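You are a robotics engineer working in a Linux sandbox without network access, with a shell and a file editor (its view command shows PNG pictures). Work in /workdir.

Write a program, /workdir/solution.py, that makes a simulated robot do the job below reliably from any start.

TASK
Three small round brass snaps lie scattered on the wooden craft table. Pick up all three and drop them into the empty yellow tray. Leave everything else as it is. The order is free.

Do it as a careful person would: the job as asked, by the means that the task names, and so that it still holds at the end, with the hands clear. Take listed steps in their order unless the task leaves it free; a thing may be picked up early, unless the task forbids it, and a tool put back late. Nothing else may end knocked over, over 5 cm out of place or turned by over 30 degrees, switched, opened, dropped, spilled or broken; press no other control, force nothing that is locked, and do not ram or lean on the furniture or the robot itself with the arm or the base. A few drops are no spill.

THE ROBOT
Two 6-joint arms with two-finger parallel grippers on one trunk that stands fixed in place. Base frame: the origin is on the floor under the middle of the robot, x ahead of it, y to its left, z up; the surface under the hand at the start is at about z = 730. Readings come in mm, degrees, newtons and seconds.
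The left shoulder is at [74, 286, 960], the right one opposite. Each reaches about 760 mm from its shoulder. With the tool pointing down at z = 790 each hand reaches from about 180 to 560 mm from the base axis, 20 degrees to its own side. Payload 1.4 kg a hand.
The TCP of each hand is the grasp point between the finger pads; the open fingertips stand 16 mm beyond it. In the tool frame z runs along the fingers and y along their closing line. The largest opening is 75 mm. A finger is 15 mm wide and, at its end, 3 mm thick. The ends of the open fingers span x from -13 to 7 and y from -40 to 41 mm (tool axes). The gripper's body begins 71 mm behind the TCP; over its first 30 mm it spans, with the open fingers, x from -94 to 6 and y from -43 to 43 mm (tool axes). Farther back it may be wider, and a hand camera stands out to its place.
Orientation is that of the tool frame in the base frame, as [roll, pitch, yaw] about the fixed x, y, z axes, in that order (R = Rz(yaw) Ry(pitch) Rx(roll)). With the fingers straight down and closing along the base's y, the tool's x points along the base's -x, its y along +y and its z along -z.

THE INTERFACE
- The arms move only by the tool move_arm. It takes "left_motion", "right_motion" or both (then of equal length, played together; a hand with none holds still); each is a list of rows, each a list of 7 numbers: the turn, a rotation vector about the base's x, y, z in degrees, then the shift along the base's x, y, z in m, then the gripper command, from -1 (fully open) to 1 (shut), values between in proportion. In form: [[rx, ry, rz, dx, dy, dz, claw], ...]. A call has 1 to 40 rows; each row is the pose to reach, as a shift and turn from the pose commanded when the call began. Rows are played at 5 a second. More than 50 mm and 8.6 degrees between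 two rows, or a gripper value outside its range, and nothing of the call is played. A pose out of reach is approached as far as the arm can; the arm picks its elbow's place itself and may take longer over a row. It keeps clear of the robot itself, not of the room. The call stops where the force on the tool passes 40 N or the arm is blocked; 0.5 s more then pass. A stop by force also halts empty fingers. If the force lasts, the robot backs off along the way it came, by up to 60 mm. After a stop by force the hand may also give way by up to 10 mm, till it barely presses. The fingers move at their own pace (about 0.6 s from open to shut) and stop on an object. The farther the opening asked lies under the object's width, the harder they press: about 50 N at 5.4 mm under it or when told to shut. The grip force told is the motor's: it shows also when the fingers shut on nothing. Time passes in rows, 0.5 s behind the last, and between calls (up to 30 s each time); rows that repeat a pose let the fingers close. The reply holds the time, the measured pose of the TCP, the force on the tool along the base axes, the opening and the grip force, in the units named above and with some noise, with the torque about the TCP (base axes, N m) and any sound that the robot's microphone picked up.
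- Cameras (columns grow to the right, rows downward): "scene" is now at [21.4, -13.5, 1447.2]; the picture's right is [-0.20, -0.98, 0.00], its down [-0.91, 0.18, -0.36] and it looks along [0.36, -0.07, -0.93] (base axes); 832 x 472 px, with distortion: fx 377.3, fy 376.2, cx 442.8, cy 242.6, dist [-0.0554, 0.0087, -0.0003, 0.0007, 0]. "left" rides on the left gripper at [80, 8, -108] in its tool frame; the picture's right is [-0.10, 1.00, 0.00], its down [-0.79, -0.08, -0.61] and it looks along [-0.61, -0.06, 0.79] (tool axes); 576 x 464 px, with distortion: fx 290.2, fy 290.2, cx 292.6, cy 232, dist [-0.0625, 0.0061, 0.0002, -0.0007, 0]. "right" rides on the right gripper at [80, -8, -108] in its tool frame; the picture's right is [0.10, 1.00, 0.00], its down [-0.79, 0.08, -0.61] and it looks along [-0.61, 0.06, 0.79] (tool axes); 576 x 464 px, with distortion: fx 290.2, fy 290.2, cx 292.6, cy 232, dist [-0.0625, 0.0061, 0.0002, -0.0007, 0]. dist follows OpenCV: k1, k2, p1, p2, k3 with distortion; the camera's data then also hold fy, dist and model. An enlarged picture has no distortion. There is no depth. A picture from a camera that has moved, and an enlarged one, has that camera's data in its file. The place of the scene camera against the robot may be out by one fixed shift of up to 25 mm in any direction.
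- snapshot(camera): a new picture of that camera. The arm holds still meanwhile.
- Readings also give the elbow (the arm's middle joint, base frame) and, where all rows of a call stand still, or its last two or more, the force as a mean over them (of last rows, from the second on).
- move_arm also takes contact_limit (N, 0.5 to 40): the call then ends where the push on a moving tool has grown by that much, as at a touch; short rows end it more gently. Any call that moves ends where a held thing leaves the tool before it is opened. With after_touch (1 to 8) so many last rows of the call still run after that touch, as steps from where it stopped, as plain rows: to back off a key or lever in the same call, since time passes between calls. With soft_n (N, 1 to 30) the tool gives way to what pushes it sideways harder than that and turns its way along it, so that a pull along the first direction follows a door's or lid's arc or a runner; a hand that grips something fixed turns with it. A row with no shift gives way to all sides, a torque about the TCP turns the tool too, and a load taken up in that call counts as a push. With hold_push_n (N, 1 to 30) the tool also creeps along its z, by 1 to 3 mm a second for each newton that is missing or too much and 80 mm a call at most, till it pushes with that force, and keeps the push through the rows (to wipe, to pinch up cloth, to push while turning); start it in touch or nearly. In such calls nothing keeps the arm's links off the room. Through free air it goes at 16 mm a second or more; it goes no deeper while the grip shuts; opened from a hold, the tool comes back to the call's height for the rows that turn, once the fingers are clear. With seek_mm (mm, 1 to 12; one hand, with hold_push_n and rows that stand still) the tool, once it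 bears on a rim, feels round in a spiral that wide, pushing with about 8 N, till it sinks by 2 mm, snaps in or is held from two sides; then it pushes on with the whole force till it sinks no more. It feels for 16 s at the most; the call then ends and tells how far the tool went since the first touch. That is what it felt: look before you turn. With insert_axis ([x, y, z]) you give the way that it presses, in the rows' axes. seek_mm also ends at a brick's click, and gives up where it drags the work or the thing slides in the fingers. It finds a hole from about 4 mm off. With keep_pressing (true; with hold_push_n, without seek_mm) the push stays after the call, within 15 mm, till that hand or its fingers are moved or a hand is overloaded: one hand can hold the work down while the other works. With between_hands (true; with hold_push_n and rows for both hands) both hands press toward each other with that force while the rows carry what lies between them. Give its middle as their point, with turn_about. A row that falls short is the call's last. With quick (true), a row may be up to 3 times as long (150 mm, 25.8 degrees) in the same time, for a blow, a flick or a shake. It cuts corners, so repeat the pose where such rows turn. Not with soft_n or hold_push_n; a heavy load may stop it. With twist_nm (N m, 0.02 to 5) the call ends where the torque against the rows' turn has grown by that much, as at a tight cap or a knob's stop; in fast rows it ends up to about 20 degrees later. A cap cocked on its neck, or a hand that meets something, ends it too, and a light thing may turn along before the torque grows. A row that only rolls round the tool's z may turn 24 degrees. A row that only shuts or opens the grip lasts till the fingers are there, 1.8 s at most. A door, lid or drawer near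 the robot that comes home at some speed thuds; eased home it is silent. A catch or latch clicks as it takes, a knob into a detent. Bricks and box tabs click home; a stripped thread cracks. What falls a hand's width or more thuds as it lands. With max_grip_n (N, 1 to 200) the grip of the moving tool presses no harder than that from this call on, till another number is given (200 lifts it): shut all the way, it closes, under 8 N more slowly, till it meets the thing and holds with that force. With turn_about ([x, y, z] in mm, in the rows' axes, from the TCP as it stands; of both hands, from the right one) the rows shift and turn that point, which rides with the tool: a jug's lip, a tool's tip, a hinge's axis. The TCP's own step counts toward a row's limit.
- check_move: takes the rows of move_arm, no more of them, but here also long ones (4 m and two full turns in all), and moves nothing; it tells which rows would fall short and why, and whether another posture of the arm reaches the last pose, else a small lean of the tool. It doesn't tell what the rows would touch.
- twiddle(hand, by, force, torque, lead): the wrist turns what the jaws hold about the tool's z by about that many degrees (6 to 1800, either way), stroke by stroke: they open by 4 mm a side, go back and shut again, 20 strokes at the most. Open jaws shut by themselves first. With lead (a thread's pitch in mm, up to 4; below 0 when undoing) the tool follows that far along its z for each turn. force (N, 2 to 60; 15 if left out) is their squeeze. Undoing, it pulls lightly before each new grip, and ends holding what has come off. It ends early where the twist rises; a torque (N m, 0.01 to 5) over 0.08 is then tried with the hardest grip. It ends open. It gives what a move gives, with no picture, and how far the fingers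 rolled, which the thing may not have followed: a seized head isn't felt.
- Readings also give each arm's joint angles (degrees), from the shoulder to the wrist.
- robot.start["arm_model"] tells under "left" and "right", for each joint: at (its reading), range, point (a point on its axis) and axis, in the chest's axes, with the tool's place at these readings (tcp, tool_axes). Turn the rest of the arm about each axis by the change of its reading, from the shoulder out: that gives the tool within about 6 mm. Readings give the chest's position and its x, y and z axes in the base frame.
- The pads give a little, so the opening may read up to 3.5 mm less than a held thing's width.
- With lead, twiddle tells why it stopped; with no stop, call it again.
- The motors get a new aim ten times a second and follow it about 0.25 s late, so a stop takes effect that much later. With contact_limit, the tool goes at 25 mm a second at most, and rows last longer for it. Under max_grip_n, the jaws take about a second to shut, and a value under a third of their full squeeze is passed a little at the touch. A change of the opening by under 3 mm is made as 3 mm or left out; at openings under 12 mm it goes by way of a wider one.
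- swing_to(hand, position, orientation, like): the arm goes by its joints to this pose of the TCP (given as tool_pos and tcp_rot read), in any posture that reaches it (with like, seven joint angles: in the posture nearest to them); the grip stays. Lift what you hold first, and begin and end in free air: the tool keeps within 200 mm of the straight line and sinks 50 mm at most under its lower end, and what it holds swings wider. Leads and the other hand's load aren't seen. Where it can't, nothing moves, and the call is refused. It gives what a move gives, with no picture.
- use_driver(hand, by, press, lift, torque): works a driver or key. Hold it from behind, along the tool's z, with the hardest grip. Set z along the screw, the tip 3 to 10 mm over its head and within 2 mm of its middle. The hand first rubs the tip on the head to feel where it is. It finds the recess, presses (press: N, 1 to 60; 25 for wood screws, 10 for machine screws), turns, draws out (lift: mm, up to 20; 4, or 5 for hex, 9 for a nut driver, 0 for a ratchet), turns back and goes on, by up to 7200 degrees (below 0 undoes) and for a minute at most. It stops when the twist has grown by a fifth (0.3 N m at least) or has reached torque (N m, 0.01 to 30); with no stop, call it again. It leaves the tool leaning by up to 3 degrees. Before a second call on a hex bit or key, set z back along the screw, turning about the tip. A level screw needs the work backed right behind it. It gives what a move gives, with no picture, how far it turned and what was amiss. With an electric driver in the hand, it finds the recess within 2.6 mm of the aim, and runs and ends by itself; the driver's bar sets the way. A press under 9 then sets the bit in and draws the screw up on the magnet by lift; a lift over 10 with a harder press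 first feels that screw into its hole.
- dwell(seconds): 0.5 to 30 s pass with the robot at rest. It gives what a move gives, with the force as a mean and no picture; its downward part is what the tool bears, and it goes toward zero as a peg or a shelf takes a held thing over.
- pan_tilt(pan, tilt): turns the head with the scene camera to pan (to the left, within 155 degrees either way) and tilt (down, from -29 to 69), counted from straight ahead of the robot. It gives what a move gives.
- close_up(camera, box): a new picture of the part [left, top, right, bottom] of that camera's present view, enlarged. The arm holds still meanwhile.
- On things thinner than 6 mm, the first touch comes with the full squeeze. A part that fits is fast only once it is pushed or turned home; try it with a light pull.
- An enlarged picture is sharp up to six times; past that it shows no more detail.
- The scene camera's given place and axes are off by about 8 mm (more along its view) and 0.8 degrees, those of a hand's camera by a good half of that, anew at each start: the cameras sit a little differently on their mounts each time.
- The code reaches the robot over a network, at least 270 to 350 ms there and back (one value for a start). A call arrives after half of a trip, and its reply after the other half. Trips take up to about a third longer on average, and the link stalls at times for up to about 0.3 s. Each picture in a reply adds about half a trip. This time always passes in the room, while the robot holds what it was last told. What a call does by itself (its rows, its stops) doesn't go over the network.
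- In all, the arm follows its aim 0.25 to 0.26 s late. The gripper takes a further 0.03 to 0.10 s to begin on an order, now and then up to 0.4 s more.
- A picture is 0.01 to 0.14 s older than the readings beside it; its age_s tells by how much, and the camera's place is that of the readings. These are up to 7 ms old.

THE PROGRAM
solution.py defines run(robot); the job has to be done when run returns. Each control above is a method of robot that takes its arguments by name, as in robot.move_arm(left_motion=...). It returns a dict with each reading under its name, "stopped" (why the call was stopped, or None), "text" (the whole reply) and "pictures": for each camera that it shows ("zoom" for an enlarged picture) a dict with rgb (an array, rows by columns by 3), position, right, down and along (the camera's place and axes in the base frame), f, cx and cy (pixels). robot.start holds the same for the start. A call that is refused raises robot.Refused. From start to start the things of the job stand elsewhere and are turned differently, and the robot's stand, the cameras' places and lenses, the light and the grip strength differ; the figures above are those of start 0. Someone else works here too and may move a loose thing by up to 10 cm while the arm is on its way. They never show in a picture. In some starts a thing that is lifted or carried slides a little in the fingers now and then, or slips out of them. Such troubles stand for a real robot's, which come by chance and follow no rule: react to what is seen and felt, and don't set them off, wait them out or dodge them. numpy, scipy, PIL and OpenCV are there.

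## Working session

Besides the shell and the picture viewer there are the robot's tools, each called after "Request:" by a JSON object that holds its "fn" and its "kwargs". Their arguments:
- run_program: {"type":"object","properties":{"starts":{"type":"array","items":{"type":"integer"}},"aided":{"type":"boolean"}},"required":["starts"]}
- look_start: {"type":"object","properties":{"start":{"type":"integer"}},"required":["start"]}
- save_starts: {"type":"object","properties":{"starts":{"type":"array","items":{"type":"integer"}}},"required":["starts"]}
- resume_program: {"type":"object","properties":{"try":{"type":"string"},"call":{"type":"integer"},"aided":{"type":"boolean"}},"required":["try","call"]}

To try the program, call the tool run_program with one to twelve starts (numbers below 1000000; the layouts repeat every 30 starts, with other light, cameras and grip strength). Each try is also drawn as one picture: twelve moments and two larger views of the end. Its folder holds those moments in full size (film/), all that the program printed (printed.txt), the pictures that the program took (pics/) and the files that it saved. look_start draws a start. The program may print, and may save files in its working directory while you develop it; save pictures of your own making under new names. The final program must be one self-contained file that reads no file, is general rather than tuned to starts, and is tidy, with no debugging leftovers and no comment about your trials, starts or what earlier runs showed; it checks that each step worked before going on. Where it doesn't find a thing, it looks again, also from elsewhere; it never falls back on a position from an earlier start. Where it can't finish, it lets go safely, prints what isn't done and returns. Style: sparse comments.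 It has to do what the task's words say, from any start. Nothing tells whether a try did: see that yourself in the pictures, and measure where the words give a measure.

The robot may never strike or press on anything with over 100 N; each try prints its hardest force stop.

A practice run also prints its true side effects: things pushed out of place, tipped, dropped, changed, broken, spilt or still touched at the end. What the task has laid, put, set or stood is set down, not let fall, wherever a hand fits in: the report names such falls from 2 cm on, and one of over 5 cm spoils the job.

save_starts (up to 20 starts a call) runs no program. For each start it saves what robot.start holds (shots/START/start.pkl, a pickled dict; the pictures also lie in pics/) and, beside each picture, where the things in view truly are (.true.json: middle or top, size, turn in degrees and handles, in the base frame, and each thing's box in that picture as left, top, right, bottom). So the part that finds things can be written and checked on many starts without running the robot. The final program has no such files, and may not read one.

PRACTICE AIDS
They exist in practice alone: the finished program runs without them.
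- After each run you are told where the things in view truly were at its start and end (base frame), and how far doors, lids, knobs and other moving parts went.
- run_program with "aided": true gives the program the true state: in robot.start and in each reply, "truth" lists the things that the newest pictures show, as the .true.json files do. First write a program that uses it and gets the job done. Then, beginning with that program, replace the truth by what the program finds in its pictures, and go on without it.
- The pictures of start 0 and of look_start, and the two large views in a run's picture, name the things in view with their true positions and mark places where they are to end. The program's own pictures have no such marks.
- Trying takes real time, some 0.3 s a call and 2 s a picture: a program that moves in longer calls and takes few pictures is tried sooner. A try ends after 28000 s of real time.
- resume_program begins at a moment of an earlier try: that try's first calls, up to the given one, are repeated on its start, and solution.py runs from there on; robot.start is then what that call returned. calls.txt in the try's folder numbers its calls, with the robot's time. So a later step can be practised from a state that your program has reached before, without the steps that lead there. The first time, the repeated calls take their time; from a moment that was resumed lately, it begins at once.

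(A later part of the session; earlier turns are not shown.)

```bash
cd /workdir && cat build.py && wc -l src.py && cat src.py
```

```text
import sys,re
s=open('src.py').read()
if 'final' in sys.argv:
    s=re.sub(r'(?m)^ *#D .*\n','',s)
else:
    s=s.replace('#D ','')+'''

import pickle, time
np.set_printoptions(precision=1, suppress=True, linewidth=200)
_run = run
class _Log:
    def __init__(s, robot): s.r = robot; s.start = robot.start; s.Refused = robot.Refused; s.log = [('start', {}, robot.start)]
    def __getattr__(s, n):
        def f(**k):
            r = getattr(s.r, n)(**k); s.log.append((n, k, r)); return r
        return f
def run(robot):
    L = _Log(robot)
    try: _run(L)
    finally: pickle.dump(L.log, open('log.pkl', 'wb'))
'''
open('solution.py','w').write(s)
626 src.py
"""Pick the three brass snaps off the table and put them into the yellow tray."""
from collections import namedtuple

import cv2
import numpy as np
from scipy.ndimage import gaussian_filter1d, map_coordinates
from scipy.optimize import least_squares
from scipy.spatial.transform import Rotation

# Lengths are in mm and angles in degrees.
SNAP_COUNT = 3
TABLE_Z = 730.0
SNAP_R, SNAP_H = 11.8, 4.0
TRAY_SIZE, TRAY_H, TRAY_FLOOR = np.array([140.0, 110.0]), 25.0, 4.0
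SLOTS = np.array([[-25.0, -10.0], [25.0, -10.0], [0.0, 14.0]])
TABLE_AREA = (200, -600), (740, 560)

TIP_X, TIP_Z, TIP_OUT = 6.0, 16.0, 1.35
FULL_OPENING, PICK_OPENING, RELEASE_OPENING = 75.0, 38.0, 34.0
HOVER, CARRY, PRESS = 80.0, 44.0, 8.0
TILTS = (0, 10, 15, 20, 25, 30, 35, 40)
UP = np.array([0.0, 0.0, 1.0])

Tray = namedtuple("Tray", "xy angle")
Survey = namedtuple("Survey", "snaps tray inside plan")
Grasp = namedtuple("Grasp", "hand xy heading tilt")


class Setback(Exception):
    """A step did not work out; the table has to be looked at anew."""


def unit(v):
    return v / np.linalg.norm(v)


def planar_turn(angle):
    c, s = np.cos(np.radians(angle)), np.sin(np.radians(angle))
    return np.array([[c, -s], [s, c]])


def tool_rotation(heading, tilt):
    """Fingers down, leaning toward the heading by the tilt, with a level closing line."""
    return Rotation.from_euler("ZY", [heading, -tilt], degrees=True).as_matrix() @ np.diag([-1.0, 1.0, -1.0])


def pinch_point(tilt):
    """The point at table level (tool axes) over which the fingertips cover most of a snap's wall."""
    ahead = np.interp(tilt, [0, 10, 20, 40], [6.0, 4.5, 3.0, 1.0])
    t = np.radians(tilt)
    return np.array([TIP_X - ahead * np.cos(t), 0.0, TIP_Z + ahead * np.sin(t)])


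# ---------------------------------------------------------------- seeing

class View:
    """A picture with its camera."""

    def __init__(self, pic):
        self.rgb = np.asarray(pic["rgb"], np.float32)
        self.origin = np.array(pic["position"], float)
        self.axes = np.array([pic["right"], pic["down"], pic["along"]], float)
        self.focal = np.array([pic["f"], pic.get("fy", pic["f"])], float)
        self.centre = np.array([pic["cx"], pic["cy"]], float)
        self.radial = np.array(pic.get("dist", [0, 0]), float)[:2]
        self.size = np.array(self.rgb.shape[1::-1])

    def _stretch(self, xy):
        r2 = np.minimum((xy ** 2).sum(-1, keepdims=True), 3.0)
        return 1 + self.radial[0] * r2 + self.radial[1] * r2 ** 2

    def project(self, points):
        c = (np.asarray(points, float) - self.origin) @ self.axes.T
        xy = c[..., :2] / np.maximum(c[..., 2:], 1e-3)
        return xy * self._stretch(xy) * self.focal + self.centre

    def rays(self, pixels):
        seen = xy = (np.asarray(pixels, float) - self.centre) / self.focal
        for _ in range(6):
            xy = seen / self._stretch(xy)
        return xy @ self.axes[:2] + self.axes[2]

    def box(self, points, margin):
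        uv = self.project(points).reshape(-1, 2)
        low = np.clip(uv.min(0) - margin, 0, self.size - 40)
        high = np.clip(uv.max(0) + margin, low + 39, self.size)
        return [int(v) for v in (*low, *high)]

    def turn_about(self, point, turn):
        self.origin = point + turn @ (self.origin - point)
        self.axes = self.axes @ turn.T


def sample(image, pixels, order=1):
    return map_coordinates(image, [pixels[..., 1], pixels[..., 0]], order=order, mode="nearest")


def yellowness(rgb):
    """High on brass and yellow, and the same on lit and on shaded wood."""
    log = np.log(rgb + 8.0)
    return 2 * log[..., 1] - log[..., 0] - log[..., 2]


def wood_colour(rgb):
    px = rgb.reshape(-1, 3)[::5] + 8.0
    rg, gb = np.log(px[:, 0] / px[:, 1]), np.log(px[:, 1] / px[:, 2])
    like = (rg > 0.03) & (rg < 0.55) & (gb > 0.12) & (gb - rg < 0.45) & (px[:, 0] > 60)
    return np.median(px[like], axis=0) - 8.0 if like.sum() > 50 else np.array([170.0, 135.0, 90.0])


def disc(radius):
    n = int(np.ceil(radius))
    return (np.hypot(*np.mgrid[-n:n + 1, -n:n + 1]) <= radius).astype(np.uint8)


def ring(inner, outer):
    whole, hole = disc(outer), disc(inner)
    return whole - np.pad(hole, (len(whole) - len(hole)) // 2)


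def local_mean(image, kernel):
    weights = (kernel / kernel.sum()).astype(np.float32)
    return cv2.filter2D(image.astype(np.float32), -1, weights, borderType=cv2.BORDER_CONSTANT)


class Plan:
    """A picture redrawn from above on a level plane; rows run along x and columns along y."""

    def __init__(self, view, low, high, z, cell=1.0):
        self.low, self.cell = np.array(low, float), cell
        x, y = np.meshgrid(np.arange(low[0], high[0], cell), np.arange(low[1], high[1], cell), indexing="ij")
        self.xy = np.dstack([x, y])
        uv = view.project(np.dstack([x, y, np.full(x.shape, z)])).astype(np.float32)
        self.seen = ((uv >= 0) & (uv <= view.size - 1)).all(-1)
        self.rgb = cv2.remap(cv2.GaussianBlur(view.rgb, (0, 0), 0.7), uv, None, cv2.INTER_LINEAR)
        wood = wood_colour(self.rgb)
        self.yellow = np.where(self.seen, yellowness(self.rgb) - yellowness(wood), 0)
        shade = np.log((self.rgb + 8.0) / (wood + 8.0))
        warmth = shade[..., 0] - shade[..., 2]
        self.wood = self.seen & (abs(self.yellow) < 0.16) & (warmth > -0.25) & (warmth < 0.6) & (shade[..., 0] > -1.3)
        self.golden = (self.yellow > 0.16) & (self.rgb[..., 0] > 0.9 * self.rgb[..., 1])

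    def at(self, image, xy):
        return sample(image.astype(np.float32), (xy - self.low)[..., ::-1] / self.cell)

    def peaks(self, score, least):
        """The score's peaks, best first and at least most of a snap's width apart."""
        found = []
        cells = np.argwhere((score > least) & (score == cv2.dilate(score, disc(8 / self.cell))))
        for i, j in sorted(cells, key=lambda ij: -score[ij[0], ij[1]]):
            if all(np.linalg.norm(self.xy[i, j] - xy) > 17 for xy in found):
                found.append(self.xy[i, j])
        return found

    def snap_spots(self, least=0.3):
        """Brass spots of a snap's size that lie on wood."""
        core, around = disc(10 / self.cell), ring(16 / self.cell, 22 / self.cell)
        strength = np.clip(self.yellow / 0.5, 0, 1) * self.golden
        score = local_mean(strength, core) - 1.3 * local_mean(strength, around)
        on_wood = local_mean(self.wood, around)
        return [xy for xy in self.peaks(score, least) if self.at(on_wood, xy[None]) > 0.45]


def plan_around(view, xy, half, z, cell=1.0):
    return Plan(view, xy[:2] - half, xy[:2] + half, z, cell)


def rim_error(origin, rays, top):
    """How far each ray passes outside the rim of a level snap whose top face has this middle."""
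    hit = origin + rays * ((top[2] - origin[2]) / rays[:, 2:])
    return np.linalg.norm((hit - top)[:, :2], axis=1) - SNAP_R


def fit_snap(view, guess):
    """The middle of a snap's top face, the rays to its rim, and the share of the rim that agrees."""
    soft = cv2.GaussianBlur(view.rgb, (0, 0), 1.0)
    wood = wood_colour(view.rgb)
    tint = soft / wood @ [-0.5, 1.0, -0.5]
    yellow = np.clip(yellowness(soft) - yellowness(wood), 0, 0.5)
    angle = np.linspace(0, 2 * np.pi, 96, endpoint=False)
    spokes = np.c_[np.cos(angle), np.sin(angle), 0 * angle]
    top = np.array(guess, float)
    # The snap's wall shows on the side toward the camera, so that side counts only once the fit is close.
    clean = spokes[:, :2] @ unit((view.origin - top)[:2]) < 0.7
    for span in (5.0, 2.5, 0.7):
        radii = SNAP_R + np.arange(-span - 2, span + 2, 0.1)
        uv = view.project(top + radii[:, None] * spokes[:, None])
        total = np.cumsum(sample(yellow, uv), axis=1)
        inside = (total[:, 20:-20] - total[:, 10:-30]) / 10
        outside = (total[:, 39:-1] - total[:, 20:-20]) / 19
        step = inside - 1.5 * outside
        use = clean & (step.max(1) > 0.08)
        near = abs(np.arange(len(radii)) - (step.argmax(1) + 20)[:, None]) <= 4
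        slope = -gaussian_filter1d(sample(tint, uv), 1.5, axis=1, order=1)
        if span < 1:
            wall = gaussian_filter1d(sample(soft[..., 0], uv), 1.5, axis=1, order=1)
            slope[~clean], near[~clean] = abs(wall[~clean]), abs(radii - SNAP_R) < span
            use |= ~clean & (inside.max(1) > 0.15)
        if use.sum() < 24:
            return top, None, 0.0
        rays = view.rays(uv[np.arange(len(uv)), np.where(near, slope, -np.inf).argmax(1)][use])
        fit = least_squares(lambda t: rim_error(view.origin, rays, t), top, loss="cauchy", f_scale=0.25)
        top = fit.x
    return top, rays, (abs(fit.fun) < 0.5).sum() / len(angle)


def camera_shift(view, tcp, rot, opening):
    """How far a hand's camera sits from its told place (tool axes), from where it sees the fingertips."""
    soft, wood = cv2.GaussianBlur(view.rgb, (0, 0), 1.0), wood_colour(view.rgb)
    dark = (soft[..., 0] < 0.62 * wood[0]) & (yellowness(soft) < yellowness(wood) + 0.25)
    labels = cv2.connectedComponents(cv2.morphologyEx(dark.astype(np.uint8), cv2.MORPH_OPEN, disc(2)))[1]
    origin = (view.origin - tcp) @ rot
    tips = []
    for side in (-1, 1):
        shank = np.array([[0, side * (opening / 2 + out), -14] for out in range(-2, 16)])
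        under = sample(labels, view.project(tcp + shank @ rot.T), order=0)
        if not under.any():
            return None
        rays = view.rays(np.argwhere(labels == np.bincount(under[under > 0]).argmax())[:, ::-1]) @ rot
        flat = origin + rays * ((TIP_Z - origin[2]) / rays[:, 2:])
        end = flat[flat[:, 0] > flat[:, 0].max() - 2.0]
        if not 1.5 < np.ptp(end[:, 1]) < 5.5:
            return None
        tips.append([end[:, 0].max(), end[:, 1].mean(), TIP_Z])
    gap = np.diff(tips, axis=0)[0]
    if abs(gap[0]) > 1.5 or gap[1] < opening / 2:
        return None
    shift = [TIP_X, 0, TIP_Z] - (opening + 2 * TIP_OUT) / gap[1] * (np.mean(tips, axis=0) - origin) - origin
    return shift if np.linalg.norm(shift) < 22 else None


def tray_offset(tray, xy):
    """How far a point lies outside the tray's rim; negative inside."""
    return (abs((xy - tray.xy) @ planar_turn(tray.angle)) - TRAY_SIZE / 2).max(-1)


def find_tray(view, low, high, table_z):
    """The yellow rectangle of the tray's size, of which a part may be hidden."""
    plan = Plan(view, low, high, table_z + TRAY_H - 5, cell=2.5)
    yellow = plan.golden & (plan.yellow > 0.3)
    evidence = yellow.astype(np.float32) - plan.wood
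    grid = np.dstack(np.mgrid[-42:43, -42:43]) * plan.cell
    best, tray = -np.inf, None
    for angle in range(0, 180, 5):
        offset = tray_offset(Tray(np.zeros(2), angle), grid)
        kernel = 2.0 * (offset < 0) - (offset < 12)
        score = cv2.filter2D(evidence, -1, kernel.astype(np.float32), borderType=cv2.BORDER_CONSTANT)
        if score.max() > best:
            best, tray = score.max(), Tray(plan.xy.reshape(-1, 2)[score.argmax()], angle)
    within = tray_offset(tray, plan.xy) < 0
    if yellow[within].sum() * plan.cell ** 2 < 0.35 * TRAY_SIZE.prod() or plan.wood[within].mean() > 0.2:
        return None
    return tray


def snaps_in_tray(view, tray):
    return []


# ---------------------------------------------------------------- moving

class Chain:
    """An arm's kinematics, to tell which poses it reaches with ease."""

    def __init__(self, model, chest):
        real = [i for i, axis in enumerate(model["axis"]) if np.any(axis)]
        self.home, self.limits = np.array(model["at"])[real], np.array(model["range"])[real]
        self.points, self.axes = np.array(model["point"])[real] + chest, np.array(model["axis"])[real]
        self.tcp, self.rot = np.array(model["tcp"]) + chest, np.array(model["tool_axes"]).T
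        self.limits = self.limits + [7, -7]
        self.limits[2, 0] += 22

    def forward(self, joints):
        rot, shift, points, axes = np.eye(3), np.zeros(3), [], []
        turns = Rotation.from_rotvec(self.axes * (joints - self.home)[:, None], degrees=True).as_matrix()
        for point, axis, turn in zip(self.points, self.axes, turns):
            points.append(rot @ point + shift)
            axes.append(rot @ axis)
            shift, rot = shift + rot @ (point - turn @ point), rot @ turn
        return rot @ self.tcp + shift, rot @ self.rot, np.array(points), np.array(axes)

    def reaches(self, tcp, rot):
        joints = self.home
        for _ in range(25):
            at, facing, points, axes = self.forward(joints)
            error = np.r_[tcp - at, 200 * Rotation.from_matrix(rot @ facing.T).as_rotvec()]
            if np.linalg.norm(error) < 1:
                return True
            jacobian = np.r_[np.cross(axes, at - points).T, 200 * axes.T]
            step = np.degrees(jacobian.T @ np.linalg.solve(jacobian @ jacobian.T + 25 * np.eye(6), error))
            joints = np.clip(joints + step * min(1, 25 / abs(step).max()), *self.limits.T)
        return False


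class Hand:
    """One arm with its gripper and camera. `readings` is shared and holds the newest reply."""

    def __init__(self, robot, side, readings):
        self.robot, self.side, self.readings = robot, side, readings
        self.chain = Chain(robot.start["arm_model"][side], np.array(robot.start["chest position"]))
        self.aim_pos, self.aim_rot, self.aim_opening = self.pos, self.rot, self.opening
        self.mount = View(robot.start["pictures"][side])
        self.mount.origin = (self.mount.origin - self.pos) @ self.rot
        self.mount.axes = self.mount.axes @ self.rot
        self.camera_shifts = []
        self.slant = np.eye(3)
        self.scene_offset = np.zeros(2)
        self.table_z = TABLE_Z
        self.parked = False

    @property
    def pos(self):
        return np.array(self.readings[self.side + "_tool_pos"], float)

    @property
    def rot(self):
        return Rotation.from_euler("xyz", self.readings[self.side + "_tcp_rot"], degrees=True).as_matrix()

    @property
    def opening(self):
        return self.readings[self.side + "_opening"]

    def holds_snap(self):
        return 15 < self.opening < 2 * SNAP_R + 3 and self.readings[self.side + "_finger_force"] > 8

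    def point(self, local):
        """Where a point of the tool is, with the slant that the readings miss."""
        return self.pos + self.slant @ self.rot @ local

    def bearing(self, xy):
        d = xy - self.chain.points[0, :2]
        return np.degrees(np.arctan2(d[1], d[0]))

    def reaches(self, xy, heading, tilt):
        rot = tool_rotation(heading, tilt)
        tcp = np.r_[xy + 12 * unit(xy - self.chain.points[0, :2]), TABLE_Z] - rot @ pinch_point(tilt)
        return self.chain.reaches(tcp, rot) and self.chain.reaches(tcp + HOVER * UP, rot)

    def tray_tilt(self, xy, wanted):
        """The tilt nearest to the wanted one with which the hand gets to this place, or None."""
        order = sorted(TILTS, key=lambda tilt: abs(tilt - wanted))
        return next((tilt for tilt in order if self.reaches(xy, self.bearing(xy), tilt)), None)

    def command(self, pos, rot, opening=None, step=35.0, rest=2):
        """Send the aim along a straight line."""
        if opening is not None:
            self.aim_opening = opening
        claw = float(np.clip(1 - 2 * self.aim_opening / FULL_OPENING, -1, 1))
        turn = Rotation.from_matrix(rot @ self.aim_rot.T).as_rotvec(degrees=True)
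        shift = pos - self.aim_pos
        count = int(np.clip(np.ceil(max(np.linalg.norm(shift) / step, np.linalg.norm(turn) / 6)), 1, 40 - rest))
        shares = np.minimum(np.arange(1, count + rest + 1) / count, 1)
        rows = [[*(turn * s).tolist(), *(shift * s / 1000).tolist(), claw] for s in shares]
        self.parked = False
        self.readings.update(self.robot.move_arm(**{self.side + "_motion": rows}))
        self.aim_pos, self.aim_rot = pos, rot
        if self.readings["stopped"]:
            self.aim_pos, self.aim_rot = self.pos, self.rot
            raise Setback(f"the {self.side} arm was stopped: {self.readings['stopped']}")

    def nudge(self, shift, rot=None, **options):
        """Move on from where the hand has got to, which makes up for its trailing."""
        turn = np.eye(3) if rot is None else self.slant.T @ rot @ self.rot.T
        self.command(self.aim_pos + shift, turn @ self.aim_rot, **options)

    def bring(self, local, target, rot, **options):
        self.nudge(target - rot @ local - self.pos, rot, **options)

    def grip(self, opening):
        self.command(self.aim_pos, self.aim_rot, opening, rest=4)

    def rise(self, height, **options):
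        """Go straight up till the fingertips are this far above the table."""
        for _ in range(3):
            missing = self.table_z + height - self.point(pinch_point(0))[2]
            if missing < 4:
                return
            slack = max(self.pos[2] - self.aim_pos[2] + 4, 0)
            self.nudge((missing + slack) * UP, step=15, **options)

    def park(self):
        if not self.parked:
            self.rise(HOVER - 10)
            xy = np.array([320.0, 490.0 if self.side == "left" else -490.0])
            self.command(np.r_[xy, 935.0], tool_rotation(self.bearing(xy), 0), PICK_OPENING, step=45, rest=1)
            self.parked = True

    def look(self, close_on=None):
        """The hand's picture, or a close-up of a point and the fingertips, with the camera's place corrected."""
        if close_on is None:
            view = View(self.robot.snapshot(camera=self.side)["pictures"][self.side])
        else:
            spot = (close_on - self.pos) @ self.slant @ self.rot
            points = [spot + d for d in ([18, 0, 0], [0, 18, 0], [0, -18, 0])] + [[-6, 26, 5], [-6, -26, 5]]
            view = View(self.robot.close_up(camera=self.side, box=self.mount.box(points, 20))["pictures"]["zoom"])
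            shift = camera_shift(view, self.pos, self.rot, self.opening)
            if shift is not None:
                self.camera_shifts.append(shift)
        if self.camera_shifts:
            view.origin = view.origin + self.rot @ np.median(self.camera_shifts, axis=0)
        view.turn_about(self.pos, self.slant)
        return view


# ---------------------------------------------------------------- choosing a grasp

def finger_outline():
    """Points on both fingers at the picking width (tool axes)."""
    return np.array([[x, side * (PICK_OPENING / 2 + out), TIP_Z - back]
                     for back in (0, 3, 8, 15, 22, 30, 40, 50)
                     for x in np.linspace(TIP_X, -6.5 - 0.93 * back, 5)
                     for out in (0, 3 + 0.3 * back) for side in (-1, 1)])


def room_map(plan, snaps):
    """The distance to the nearest thing that stands on the wood, snaps and small stains aside."""
    other = plan.seen & ~plan.wood
    for xy in snaps:
        other &= np.linalg.norm(plan.xy - xy, axis=-1) > SNAP_R + 7
    other = cv2.morphologyEx(other.astype(np.uint8), cv2.MORPH_OPEN, disc(3 / plan.cell))
    _, labels, stats, _ = cv2.connectedComponentsWithStats(other)
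    large = (stats[:, cv2.CC_STAT_AREA] * plan.cell ** 2 > 700)[labels] & (other > 0)
    distance = [cv2.distanceTransform(mask.astype(np.uint8), cv2.DIST_L2, 5) for mask in (~large, large)]
    return (distance[0] - distance[1]) * plan.cell


def choose_grasp(hands, survey, failures):
    """The snap, hand and pose that leave the fingers most room and strain the arm least."""
    room, outline, options = room_map(survey.plan, survey.snaps), finger_outline(), []
    for hand in hands:
        if hand.tray_tilt(survey.tray.xy + hand.scene_offset, 40) is None:
            continue
        for xy in survey.snaps:
            others = [other for other in survey.snaps if other is not xy]
            failed = [g for g in failures if np.linalg.norm(g.xy - xy) < 15]
            for twist in range(-100, 101, 10):
                for tilt in TILTS:
                    heading = hand.bearing(xy) + twist
                    points = (outline - pinch_point(tilt)) @ tool_rotation(heading, tilt).T + np.r_[xy, 0]
                    low, lowest = points[points[:, 2] < 35, :2], points[points[:, 2] < SNAP_H + 1, :2]
                    gaps = [survey.plan.at(room, low).min() - 4]
                    gaps += [np.linalg.norm(lowest - other, axis=1).min() - SNAP_R for other in others]
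                    cost = sum(0.15 * max(10 - gap, 0) ** 2 for gap in gaps) + 0.1 * tilt + 0.04 * abs(twist)
                    cost += 0.01 * np.linalg.norm(xy - hand.chain.points[0, :2])
                    cost += sum(3 + 3 * (g.hand is hand and abs(g.heading - heading) < 15) for g in failed)
                    options.append((cost, Grasp(hand, xy, heading, tilt)))
    for _, grasp in sorted(options, key=lambda option: option[0]):
        xy = grasp.xy + grasp.hand.scene_offset
        if np.linalg.norm(xy - grasp.hand.chain.points[0, :2]) < 520 + 4 * grasp.tilt \
                and grasp.hand.reaches(xy, grasp.heading, grasp.tilt):
            return grasp
    return None


# ---------------------------------------------------------------- picking

def identify(hand, grasp, snaps):
    """The chosen snap in the hand's picture, told from close neighbours by their pattern."""
    expected = grasp.xy + hand.scene_offset
    spots = plan_around(hand.look(), expected, 130, hand.table_z + SNAP_H).snap_spots()
    neighbours = [xy - grasp.xy for xy in snaps if 1 < np.linalg.norm(xy - grasp.xy) < 70]

    def mismatch(spot):
        pattern = sum(min(25, *(np.linalg.norm(spot + d - other) for other in spots)) for d in neighbours)
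        return 0.4 * np.linalg.norm(spot - expected) + pattern

    near = [spot for spot in spots if np.linalg.norm(spot - expected) < 60]
    if not near:
        raise Setback("the snap is not where it was seen")
    return np.r_[min(near, key=mismatch), hand.table_z + SNAP_H]


def level_sights(sights, top):
    """The snap's place and the hand's slant that fit all sights of the rim on the way down."""
    def errors(p):
        slant = Rotation.from_rotvec([p[3], p[4], 0], degrees=True).as_matrix()
        rims = [rim_error(tcp + slant @ arm, rays @ slant.T, p[:3]) for tcp, arm, rays in sights]
        return np.concatenate(rims + [0.05 * p[3:]])

    p = least_squares(errors, np.r_[top, 0, 0], loss="soft_l1", f_scale=0.25).x
    return p[:3], Rotation.from_rotvec([*np.clip(p[3:], -9, 9), 0], degrees=True).as_matrix()


def approach(hand, grasp, snaps):
    """Come down in stages, measuring the snap against the fingertips; gives its foot."""
    rot, pinch = tool_rotation(grasp.heading, grasp.tilt), pinch_point(grasp.tilt)
    start = np.r_[grasp.xy + hand.scene_offset, hand.table_z + HOVER + 5]
    hand.command(start - rot @ pinch, hand.slant.T @ rot, PICK_OPENING)
    top, sights = identify(hand, grasp, snaps), []
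    for height in (HOVER - 12, 45, 24):
        hand.bring(pinch, top + (height - SNAP_H) * UP, rot, step=12)
        view = hand.look(close_on=top)
        plan = plan_around(view, top, 60, top[2], cell=0.75)
        spots = [spot for spot in plan.snap_spots(0.2) if np.linalg.norm(spot - top[:2]) < 16]
        if not spots:
            raise Setback("the snap has gone from under the hand")
        seen, rays, agreement = fit_snap(view, np.r_[spots[0], top[2]])
        if agreement < 0.6 or abs(seen[2] - SNAP_H - TABLE_Z) > 35:
            if sights and np.linalg.norm(spots[0] - top[:2]) < 3:
                continue
            raise Setback("the thing under the hand does not look like a snap")
        if sights and np.linalg.norm(seen - top) > 9:
            raise Setback("the snap has moved")
        sights.append((hand.pos, (view.origin - hand.pos) @ hand.slant, rays @ hand.slant))
        top, hand.slant = level_sights(sights, seen)
        #D print('   sight', height, hand.pos, seen, top, round(agreement, 2), 'slant', Rotation.from_matrix(hand.slant).as_rotvec(degrees=True)[:2], 'shift', hand.camera_shifts[-1:], len(hand.camera_shifts))
    hand.table_z = top[2] - SNAP_H
    hand.scene_offset = top[:2] - grasp.xy
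    return top - SNAP_H * UP


def touch_down(hand, grasp, foot):
    """Rest the fingertips on the table on both sides of the snap."""
    rot, pinch = tool_rotation(grasp.heading, grasp.tilt), pinch_point(grasp.tilt)
    lead = np.zeros(3)
    for _ in range(4):
        hand.bring(pinch, foot + lead + 9 * UP, rot, step=6)
        before = hand.point(pinch)
        #D print('   low', (before - foot)[:2] @ planar_turn(grasp.heading), (before - foot)[2])
        hand.nudge(foot + lead - PRESS * UP - before, step=5)
        depth = before[2] - foot[2] + PRESS
        if before[2] - hand.point(pinch)[2] > depth - 3:
            hand.nudge(-6 * UP, step=3)
        error = hand.point(pinch) - foot
        along, across = error[:2] @ planar_turn(grasp.heading)
        #D print('   touch', np.array([along, across, error[2]]), hand.readings[hand.side + '_contact_force'], Rotation.from_matrix(hand.slant @ hand.rot @ rot.T).as_rotvec(degrees=True))
        if error[2] > 8:
            raise Setback("the fingers met something above the table")
        if abs(along) < 2.2 and abs(across) < 4.5:
            return
        lead[:2] -= 0.6 * error[:2]
        hand.rise(20)
    raise Setback("the fingers do not settle beside the snap")


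def pick(grasp, snaps):
    hand = grasp.hand
    touch_down(hand, grasp, approach(hand, grasp, snaps))
    hand.grip(0)
    #D print('   shut', hand.opening, hand.readings[hand.side + '_finger_force'])
    if not hand.holds_snap():
        raise Setback("the fingers shut without the snap")
    hand.rise(CARRY)
    #D print('   lifted', hand.opening, hand.point(pinch_point(grasp.tilt))[2] - hand.table_z)
    #D hand.look(close_on=hand.point(pinch_point(grasp.tilt)))


# ---------------------------------------------------------------- putting into the tray

def slot_in(tray, reference, index):
    """A place on the tray's floor; the reference tells the tray's two ends apart."""
    flip = 180 * round((reference.angle - tray.angle) / 180)
    return tray.xy + planar_turn(tray.angle + flip) @ SLOTS[index % len(SLOTS)]


def deliver(grasp, reference, index):
    hand, pinch = grasp.hand, pinch_point(grasp.tilt)
    tray = Tray(reference.xy + hand.scene_offset, reference.angle)
    for _ in range(6):
        xy = slot_in(tray, reference, index)
        tilt = hand.tray_tilt(xy, grasp.tilt)
        if tilt is None:
            raise Setback("the tray is out of reach")
        rot = tool_rotation(hand.bearing(xy), tilt)
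        hand.bring(pinch, np.r_[xy, hand.table_z + CARRY], rot, step=25)
        if not hand.holds_snap():
            raise Setback("the snap slipped out")
        tray = find_tray(hand.look(), xy - 220, xy + 220, hand.table_z)
        #D print('   over tray', xy, tilt, hand.point(pinch) - np.r_[xy, hand.table_z], tray)
        if tray is None:
            raise Setback("the tray is not under the hand")
        xy = slot_in(tray, reference, index)
        if np.linalg.norm(xy - hand.point(pinch)[:2]) > 15:
            continue
        hand.bring(pinch, np.r_[xy, hand.table_z + TRAY_FLOOR + 2], rot, step=8)
        #D print('   in tray', hand.point(pinch) - np.r_[xy, hand.table_z], hand.opening)
        #D hand.look()
        hand.grip(RELEASE_OPENING)
        hand.rise(HOVER - 10)
        return
    raise Setback("the hand does not settle over the tray")


# ---------------------------------------------------------------- the job

def corners(xy, half, z):
    return [[xy[0] + a * half, xy[1] + b * half, z] for a in (-1, 1) for b in (-1, 1)]


def survey_table(robot):
    view = View(robot.snapshot(camera="scene")["pictures"]["scene"])
    plan = Plan(view, *TABLE_AREA, TABLE_Z + SNAP_H / 2, cell=1.5)
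    tray = find_tray(view, *TABLE_AREA, TABLE_Z)
    snaps = [xy for xy in plan.snap_spots(0.5) if tray is None or tray_offset(tray, xy) > 5]
    inside = []
    if tray is not None:
        zoom = View(robot.close_up(camera="scene", box=view.box(corners(tray.xy, 95, TABLE_Z + 10), 3))["pictures"]["zoom"])
        inside = snaps_in_tray(zoom, tray)
    return Survey(snaps, tray, inside, plan)


def run(robot):
    readings = dict(robot.start)
    hands = [Hand(robot, side, readings) for side in ("left", "right")]
    readings.update(robot.pan_tilt(pan=0, tilt=58))
    delivered, failures = 0, []
    for _ in range(8):
        for hand in hands:
            hand.park()
        survey = survey_table(robot)
        #D print('survey', np.array(survey.snaps).tolist(), survey.tray, len(survey.inside))
        if not survey.snaps:
            break
        grasp = choose_grasp(hands, survey, failures)
        if grasp is None:
            break
        #D print('grasp', grasp.hand.side, grasp.xy, round(grasp.heading - grasp.hand.bearing(grasp.xy)), grasp.tilt)
        try:
            pick(grasp, survey.snaps)
            deliver(grasp, survey.tray, delivered)
            delivered += 1
        except Setback as trouble:
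            print("Trying again:", trouble)
            failures.append(grasp)
            grasp.hand.grip(PICK_OPENING)
    print("delivered", delivered)
```

```bash
cd /workdir && ls; ls runs; cat dump.py; cat lag.py; cat kin.py; cat mont.py
```

```text
build.py
dump.py
err.py
feat.py
kin.py
lag.py
ls.py
mont.py
pics
runs
sheet.py
shots
solution.py
src.py
start0
t1.py
t2.py
t3.py
t4.py
vis.py
003_start0
004_start0
005_start0
006_start0
006_start11
import pickle,sys,numpy as np
np.set_printoptions(precision=1,suppress=True,linewidth=200)
L=pickle.load(open(sys.argv[1]+'/log.pkl','rb'));a,b=int(sys.argv[2]),int(sys.argv[3])
for i,(n,k,r) in enumerate(L):
    if not a<=i<=b: continue
    if n=='move_arm':
        s='left' if 'left_motion' in k else 'right';m=k[s+'_motion'];l=np.array(m[-1]);l[3:6]*=1000
        print(i,s[0],len(m),l,r[s+'_tool_pos'],r[s+'_tcp_rot'],r[s+'_contact_force'],r[s+'_opening'],r['stopped'] or '',np.delete(r[s+'_joint angles'],2) if len(sys.argv)>4 else '')
    else: print(i,n,k)
import pickle,sys,numpy as np
from kin import *
for d in sys.argv[2:]:
  L=pickle.load(open(d+'/log.pkl','rb'));st=L[0][2]
  for s in sys.argv[1].split(','):
    K=Kin(st,s);K.lim=K.lim*1.0
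    def pose(r): return np.array(r[s+'_tool_pos']),Rot.from_euler('xyz',r[s+'_tcp_rot'],degrees=True).as_matrix()
    p,R=pose(st);qp=K.q0;print(d,s);c=0
    for i,(n,k,r) in enumerate(L):
        if n=='move_arm' and s+'_motion' in k:
            l=np.array(k[s+'_motion'][-1]);p=p+l[3:6]*1000;R=Rot.from_rotvec(l[:3],degrees=True).as_matrix()@R
            q=np.delete(r[s+'_joint angles'],2);qc=K.ik(p,R,q);f=K.fk(q)
            c+=1
            if qc is not None and c<24: print('%3d'%i,'dq',q-qp,'lag',qc-q,'fkerr',(f[0]-pose(r)[0]),'z',pose(r)[0][2])
            qp=q
            if r['stopped']: p,R=pose(r)
import numpy as np,pickle
from scipy.spatial.transform import Rotation as Rot
np.set_printoptions(precision=1,suppress=True,linewidth=200)
class Kin:
    def __init__(s,st,side):
        m=st['arm_model'][side]; k=[i for i,a in enumerate(m['axis']) if np.linalg.norm(a)>.5]
        s.k=k;s.q0=np.array(m['at'])[k];s.lim=np.array(m['range'])[k];s.pt=np.array(m['point'])[k]+st['chest position'];s.ax=np.array(m['axis'])[k]
        s.tcp=np.array(m['tcp'])+st['chest position'];s.R=np.array(m['tool_axes']).T
    def fk(s,q):
        R=np.eye(3);t=np.zeros(3);P=[];A=[]
        for p,a,d in zip(s.pt,s.ax,np.radians(q-s.q0)):
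            P.append(R@p+t);A.append(R@a);r=Rot.from_rotvec(a*d).as_matrix();t=t+R@(p-r@p);R=R@r
        return R@s.tcp+t,R@s.R,np.array(P),np.array(A)
    def ik(s,p,R,q=None):
        q=s.q0.copy() if q is None else q.copy()
        for _ in range(60):
            x,Q,P,A=s.fk(q);e=np.r_[p-x,200*Rot.from_matrix(R@Q.T).as_rotvec()]
            if np.linalg.norm(e)<.3:return q
            J=np.r_[np.cross(A,x-P).T,200*A.T];d=np.degrees(J.T@np.linalg.solve(J@J.T+25*np.eye(6),e))
            q=np.clip(q+d*min(1,20/abs(d).max()),s.lim[:,0],s.lim[:,1])
if __name__=='__main__':
    st=pickle.load(open('shots/0/start.pkl','rb'));K=Kin(st,'right')
    for r in(260,300,400,450,480,500,520,540,560,580,600,620,650):
        print(r,end=' ')
        for t in(0,10,20,30,40):
            R=Rot.from_euler('y',-t,degrees=True).as_matrix()@np.diag([-1,1,-1.])
            q=K.ik(np.array([60+r,-300,730.])-16*R[:,2],R);print(None if q is None else q[1:4].round(),end=' ')
        print()
    for P in([330,-40,1130],[400,-100,1100],[450,-100,1050],[400,0,1000],[500,-100,1100]):
      for az in(0,30,60,90):
        P=np.array(P,float);z=np.array([np.cos(np.radians(az)),np.sin(np.radians(az)),0])
        y=P-np.array([35,0,1465.]);y/=np.linalg.norm(y); z=z-y*(y@z); z/=np.linalg.norm(z)
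        for sg in(1,-1):
            R=np.c_[np.cross(sg*y,z),sg*y,z];q=K.ik(P,R)
            if q is not None:print(P,az,sg,q,Rot.from_matrix(R).as_euler('xyz',degrees=True))
import cv2,sys,numpy as np
def mont(files,out,w=480,cols=4):
    ims=[]
    for f in files:
        im=cv2.imread(f) if isinstance(f,str) else f
        s=w/max(im.shape[:2]); im=cv2.resize(im,None,fx=s,fy=s,interpolation=cv2.INTER_AREA if s<1 else cv2.INTER_CUBIC)
        t=np.zeros((w,w,3),np.uint8); t[:im.shape[0],:im.shape[1]]=im[:w,:w]
        if isinstance(f,str): cv2.putText(t,f.split('/')[-1],(3,14),0,.5,(0,255,0),1)
        ims.append(t)
    while len(ims)%cols: ims.append(ims[0]*0)
    cv2.imwrite(out,np.vstack([np.hstack(ims[i:i+cols]) for i in range(0,len(ims),cols)]))
if __name__=='__main__': mont(sys.argv[4:],sys.argv[1],int(sys.argv[2]),int(sys.argv[3]))
```

View /workdir/start0/pics/000_scene.png

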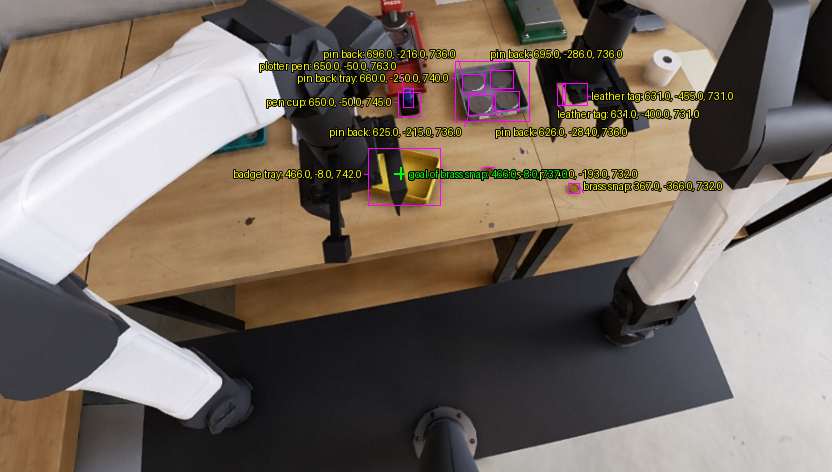

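```bash
cd /workdir && python3 -c "
import pickle
st=pickle.load(open('shots/0/start.pkl','rb'))
print(st.keys())
print(st['arm_model']['right'])
"; python3 lag.py right runs/006_start11; ls runs/006_start11 runs/006_start11/pics | head -60; cat shots/0/pics/*scene.true.json | head -c 1500
```

```text
dict_keys(['stopped', 'text', 'time_s', 'left_tool_pos', 'left_tcp_rot', 'left_contact_force', 'left_torque', 'left_opening', 'left_finger_force', 'left_joint angles', 'left_elbow', 'right_tool_pos', 'right_tcp_rot', 'right_contact_force', 'right_torque', 'right_opening', 'right_finger_force', 'right_joint angles', 'right_elbow', 'chest position', 'chest axes', 'head pan, tilt', 'pictures', 'arm_model'])
{'at': [-0.11, 16.42, 0.0, 93.29, 70.02, 89.65, -0.48], 'range': [[-148.0, 173.0], [-88.0, 118.0], [0.0, 0.0], [2.0, 175.0], [-88.0, 88.0], [2.0, 178.0], [-118.0, 118.0]], 'point': [[60.0, -300.0, -40.9], [80.0, -300.0, 0.0], [80.0, -300.0, 0.0], [154.6, -300.2, 253.2], [405.5, -300.7, 227.1], [445.4, -300.8, 153.3], [406.0, -300.5, 117.8]], 'axis': [[0.0, 0.0, 1.0], [0.002, 1.0, 0.0], [0.0, 0.0, 0.0], [0.002, 1.0, 0.0], [0.002, 1.0, 0.0], [-1.0, 0.002, -0.0046], [0.0046, 0.0061, -1.0]], 'slides': [False, False, False, False, False, False, False], 'tcp': [362.6, -300.0, -13.4], 'tool_axes': [[-1.0, -0.0065, -0.0047], [-0.0065, 1.0, 0.0061], [0.0046, 0.0061, -1.0]]}
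runs/006_start11 right
  3 dq [-49.5  10.9   0.8 -11.1   0.4 -13.5] lag [ 0.1  1.  -0.9 -0.1  0.1  0.2] fkerr [-0.1  0.3  0.1] z 936.8
 23 dq [ 40.6  37.9 -38.9 -19.4  -0.1   0.2] lag [ 0.1  0.6 -1.2  0.9  0.2 -0. ] fkerr [-0.1 -0.2  0.2] z 832.3
 25 dq [-0.8  2.1 -0.9 -0.6  0.  -1. ] lag [-0.3  0.6 -0.4 -0.  -0.1 -0.3] fkerr [-0.4  0.5 -0.2] z 818.7
 27 dq [ -0.6  -3.7  15.5 -15.1   0.   -0.8] lag [-0.3 -1.1  0.6 -0.4 -0.2 -0.1] fkerr [0.1 0.2 0.1] z 785.1
 29 dq [-0.3 -0.9  4.4 -4.9 -0.3  0. ] lag [-0.1 -1.   0.1 -0.1 -0.2  0.2] fkerr [-0.6 -0.1 -0.3] z 775.9
 31 dq [ 0.1  0.1  0.9 -2.3  0.   0.1] lag [-0.   0.   0.4 -0.4 -0.2  0.2] fkerr [0.2 0.3 0.2] z 772.4
 32 dq [ 0.1  1.4  1.9 -3.9  0.   0. ] lag [-0.   0.9  0.9 -1.1 -0.1  0.3] fkerr [-0.1  0.2 -0.3] z 755.1
 33 dq [ 0.  -1.4 -0.1  3.5  0.   0. ] lag [-0.  -1.3 -0.1 -0.  -0.1  0.3] fkerr [-0.4  0.2 -0. ] z 763.9
 34 dq [ 0.  -0.8 -0.4  1.1  0.   0. ] lag [-0.  -1.2 -0.1  0.1 -0.1  0.3] fkerr [-0.3  0.4  0.1] z 771.7
 35 dq [ 0.   0.1 -0.5 -1.2  0.   0.3] lag [-0.1  0.   0.2 -0.3 -0.1  0. ] fkerr [0.1 0.4 0.3] z 774.5
 36 dq [ 0.   1.5  2.3 -4.4  0.   0. ] lag [-0.1  0.7  1.1 -1.1 -0.1 -0. ] fkerr [-0.5  0.1 -0.7] z 755.4
 37 dq [-0.1 -1.6 -0.1  3.2  0.   0. ] lag [ 0.  -1.2  0.1  0.1 -0.1 -0. ] fkerr [-0.3 -0.3 -0. ] z 765.8
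 38 dq [ 0.  -0.9 -0.1  0.7  0.   0. ] lag [ 0.  -0.8 -0.1  0.3 -0.1 -0. ] fkerr [-0.2 -0.1  0.2] z 773.2
 39 dq [ 0.   0.2 -0.5  0.1  0.   0. ] lag [ 0.   0.8 -0.7  0.1 -0.2 -0.2] fkerr [ 0.3 -0.1  0.5] z 773.6
 40 dq [ 0.   2.5  0.1 -2.9  0.  -0.1] lag [ 0.   1.3  0.4 -1.2 -0.2 -0.2] fkerr [-0.3 -0.2 -0.2] z 754.9
 41 dq [ 0.   0.   0.1 -0.5  0.   0. ] lag [ 0.   1.3  0.3 -0.7 -0.2 -0.2] fkerr [-0.4 -0.1 -0.1] z 754.8
 42 dq [ 0.1 -3.9 -1.3  7.1  0.   0. ] lag [-0.1 -0.8 -1.   0.8 -0.2 -0.2] fkerr [ 0.2  0.3 -0.4] z 788.5
 43 dq [ 0.  -0.3 -1.   1.5  0.   0. ] lag [-0.1 -1.1 -0.6  0.5 -0.2 -0.2] fkerr [-0.3  0.1 -0.2] z 794.6
 45 dq [ 23.3 -14.2  23.7 -10.    2.3   1.1] lag [ 0.1 -1.   0.5 -0.2  0.2 -0. ] fkerr [ 0.3  0.2 -0. ] z 803.8
 47 dq [ 3.1  0.1  0.4 -0.5  0.6  0.3] lag [ 0.1 -0.5  0.6 -0.3  0.2  0.1] fkerr [-0.  -0.1  0.1] z 801.5
 49 dq [ 0.1  4.   2.4 -7.   0.   0.1] lag [ 0.1  0.6  0.3 -0.   0.3  0. ] fkerr [-0.1 -0.1 -0.2] z 767.1
 51 dq [0. 0. 0. 0. 0. 0.] lag [ 0.1  0.6  0.3 -0.   0.3  0. ] fkerr [ 0.1 -0.1  0. ] z 766.9
 52 dq [-0.1 -5.9 -3.4 11.   0.  -0.1] lag [ 0.2 -1.  -0.2  0.4  0.3  0.1] fkerr [ 0.4 -0.2  0.2] z 816.8
runs/006_start11:
calls.txt
film
film.png
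log.pkl
pics
printed.txt
solution.py

runs/006_start11/pics:
000_left.json
000_left.png
000_right.json
000_right.png
000_scene.json
000_scene.png
005_scene.json
005_scene.png
006_zoom.json
006_zoom.png
008_left.json
008_left.png
011_zoom.json
011_zoom.png
013_zoom.json
013_zoom.png
016_zoom.json
016_zoom.png
026_scene.json
026_scene.png
027_zoom.json
027_zoom.png
030_right.json
030_right.png
032_zoom.json
032_zoom.png
034_zoom.json
034_zoom.png
037_zoom.json
037_zoom.png
055_zoom.json
055_zoom.png
057_right.json
057_right.png
060_right.json
060_right.png
063_right.json
063_right.png
069_scene.json
069_scene.png
070_zoom.json
070_zoom.png
073_right.json
073_right.png
075_zoom.json
075_zoom.png
077_zoom.json
077_zoom.png
080_zoom.json
080_zoom.png
{"time_s": 0.0, "things": [{"name": "brass snap", "centre": [492.0, 209.0, 732.0], "size": [24.0, 24.0, 4.0], "yaw": 62.0, "tilt": 0, "foot_top_z": [730.0, 734.0]}, {"name": "badge tray", "centre": [466.0, -8.0, 742.0], "size": [140.0, 110.0, 25.0], "yaw": 64.0, "tilt": 0, "foot_top_z": [730.0, 755.0], "box": [368, 148, 440, 205]}, {"name": "brass snap", "centre": [443.0, -193.0, 732.0], "size": [24.0, 24.0, 4.0], "yaw": -138.0, "tilt": 0, "foot_top_z": [730.0, 734.0], "box": [483, 167, 494, 176]}, {"name": "brass snap", "centre": [367.0, -366.0, 732.0], "size": [24.0, 24.0, 4.0], "yaw": -154.0, "tilt": 0, "foot_top_z": [730.0, 734.0], "box": [568, 183, 579, 193]}, {"name": "pin back", "centre": [626.0, -284.0, 736.0], "size": [56.0, 56.0, 4.0], "yaw": 0.0, "tilt": 0, "foot_top_z": [734.0, 738.0], "box": [495, 91, 519, 110]}, {"name": "pin back", "centre": [625.0, -215.0, 736.0], "size": [56.0, 56.0, 4.0], "yaw": 0.0, "tilt": 0, "foot_top_z": [734.0, 738.0], "box": [468, 95, 492, 115]}, {"name": "leather tag", "centre": [631.0, -400.0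, 731.0], "size": [81.0, 40.0, 3.0], "yaw": 0.0, "tilt": 0, "foot_top_z": [730.0, 733.0], "box": [557, 84, 565, 105]}, {"name": "pin back tray", "centre": [660.0, -250.0, 740.0], "size": [150.0, 150.0, 20.0], "yaw": -90.0, "tilt": 0, "foot_top_z": [730.0, 750.0], "box": [455, 61, 529, 121]}, {"name": "leather tag", "centre": [631.0, -455.0, 731.0], "size": [81.0, 40.0, 3.0], "yaw": 4.0, "tilt": 0, "foot_top_z": [730.0, 733.0], "box": [562, 83, 58
```

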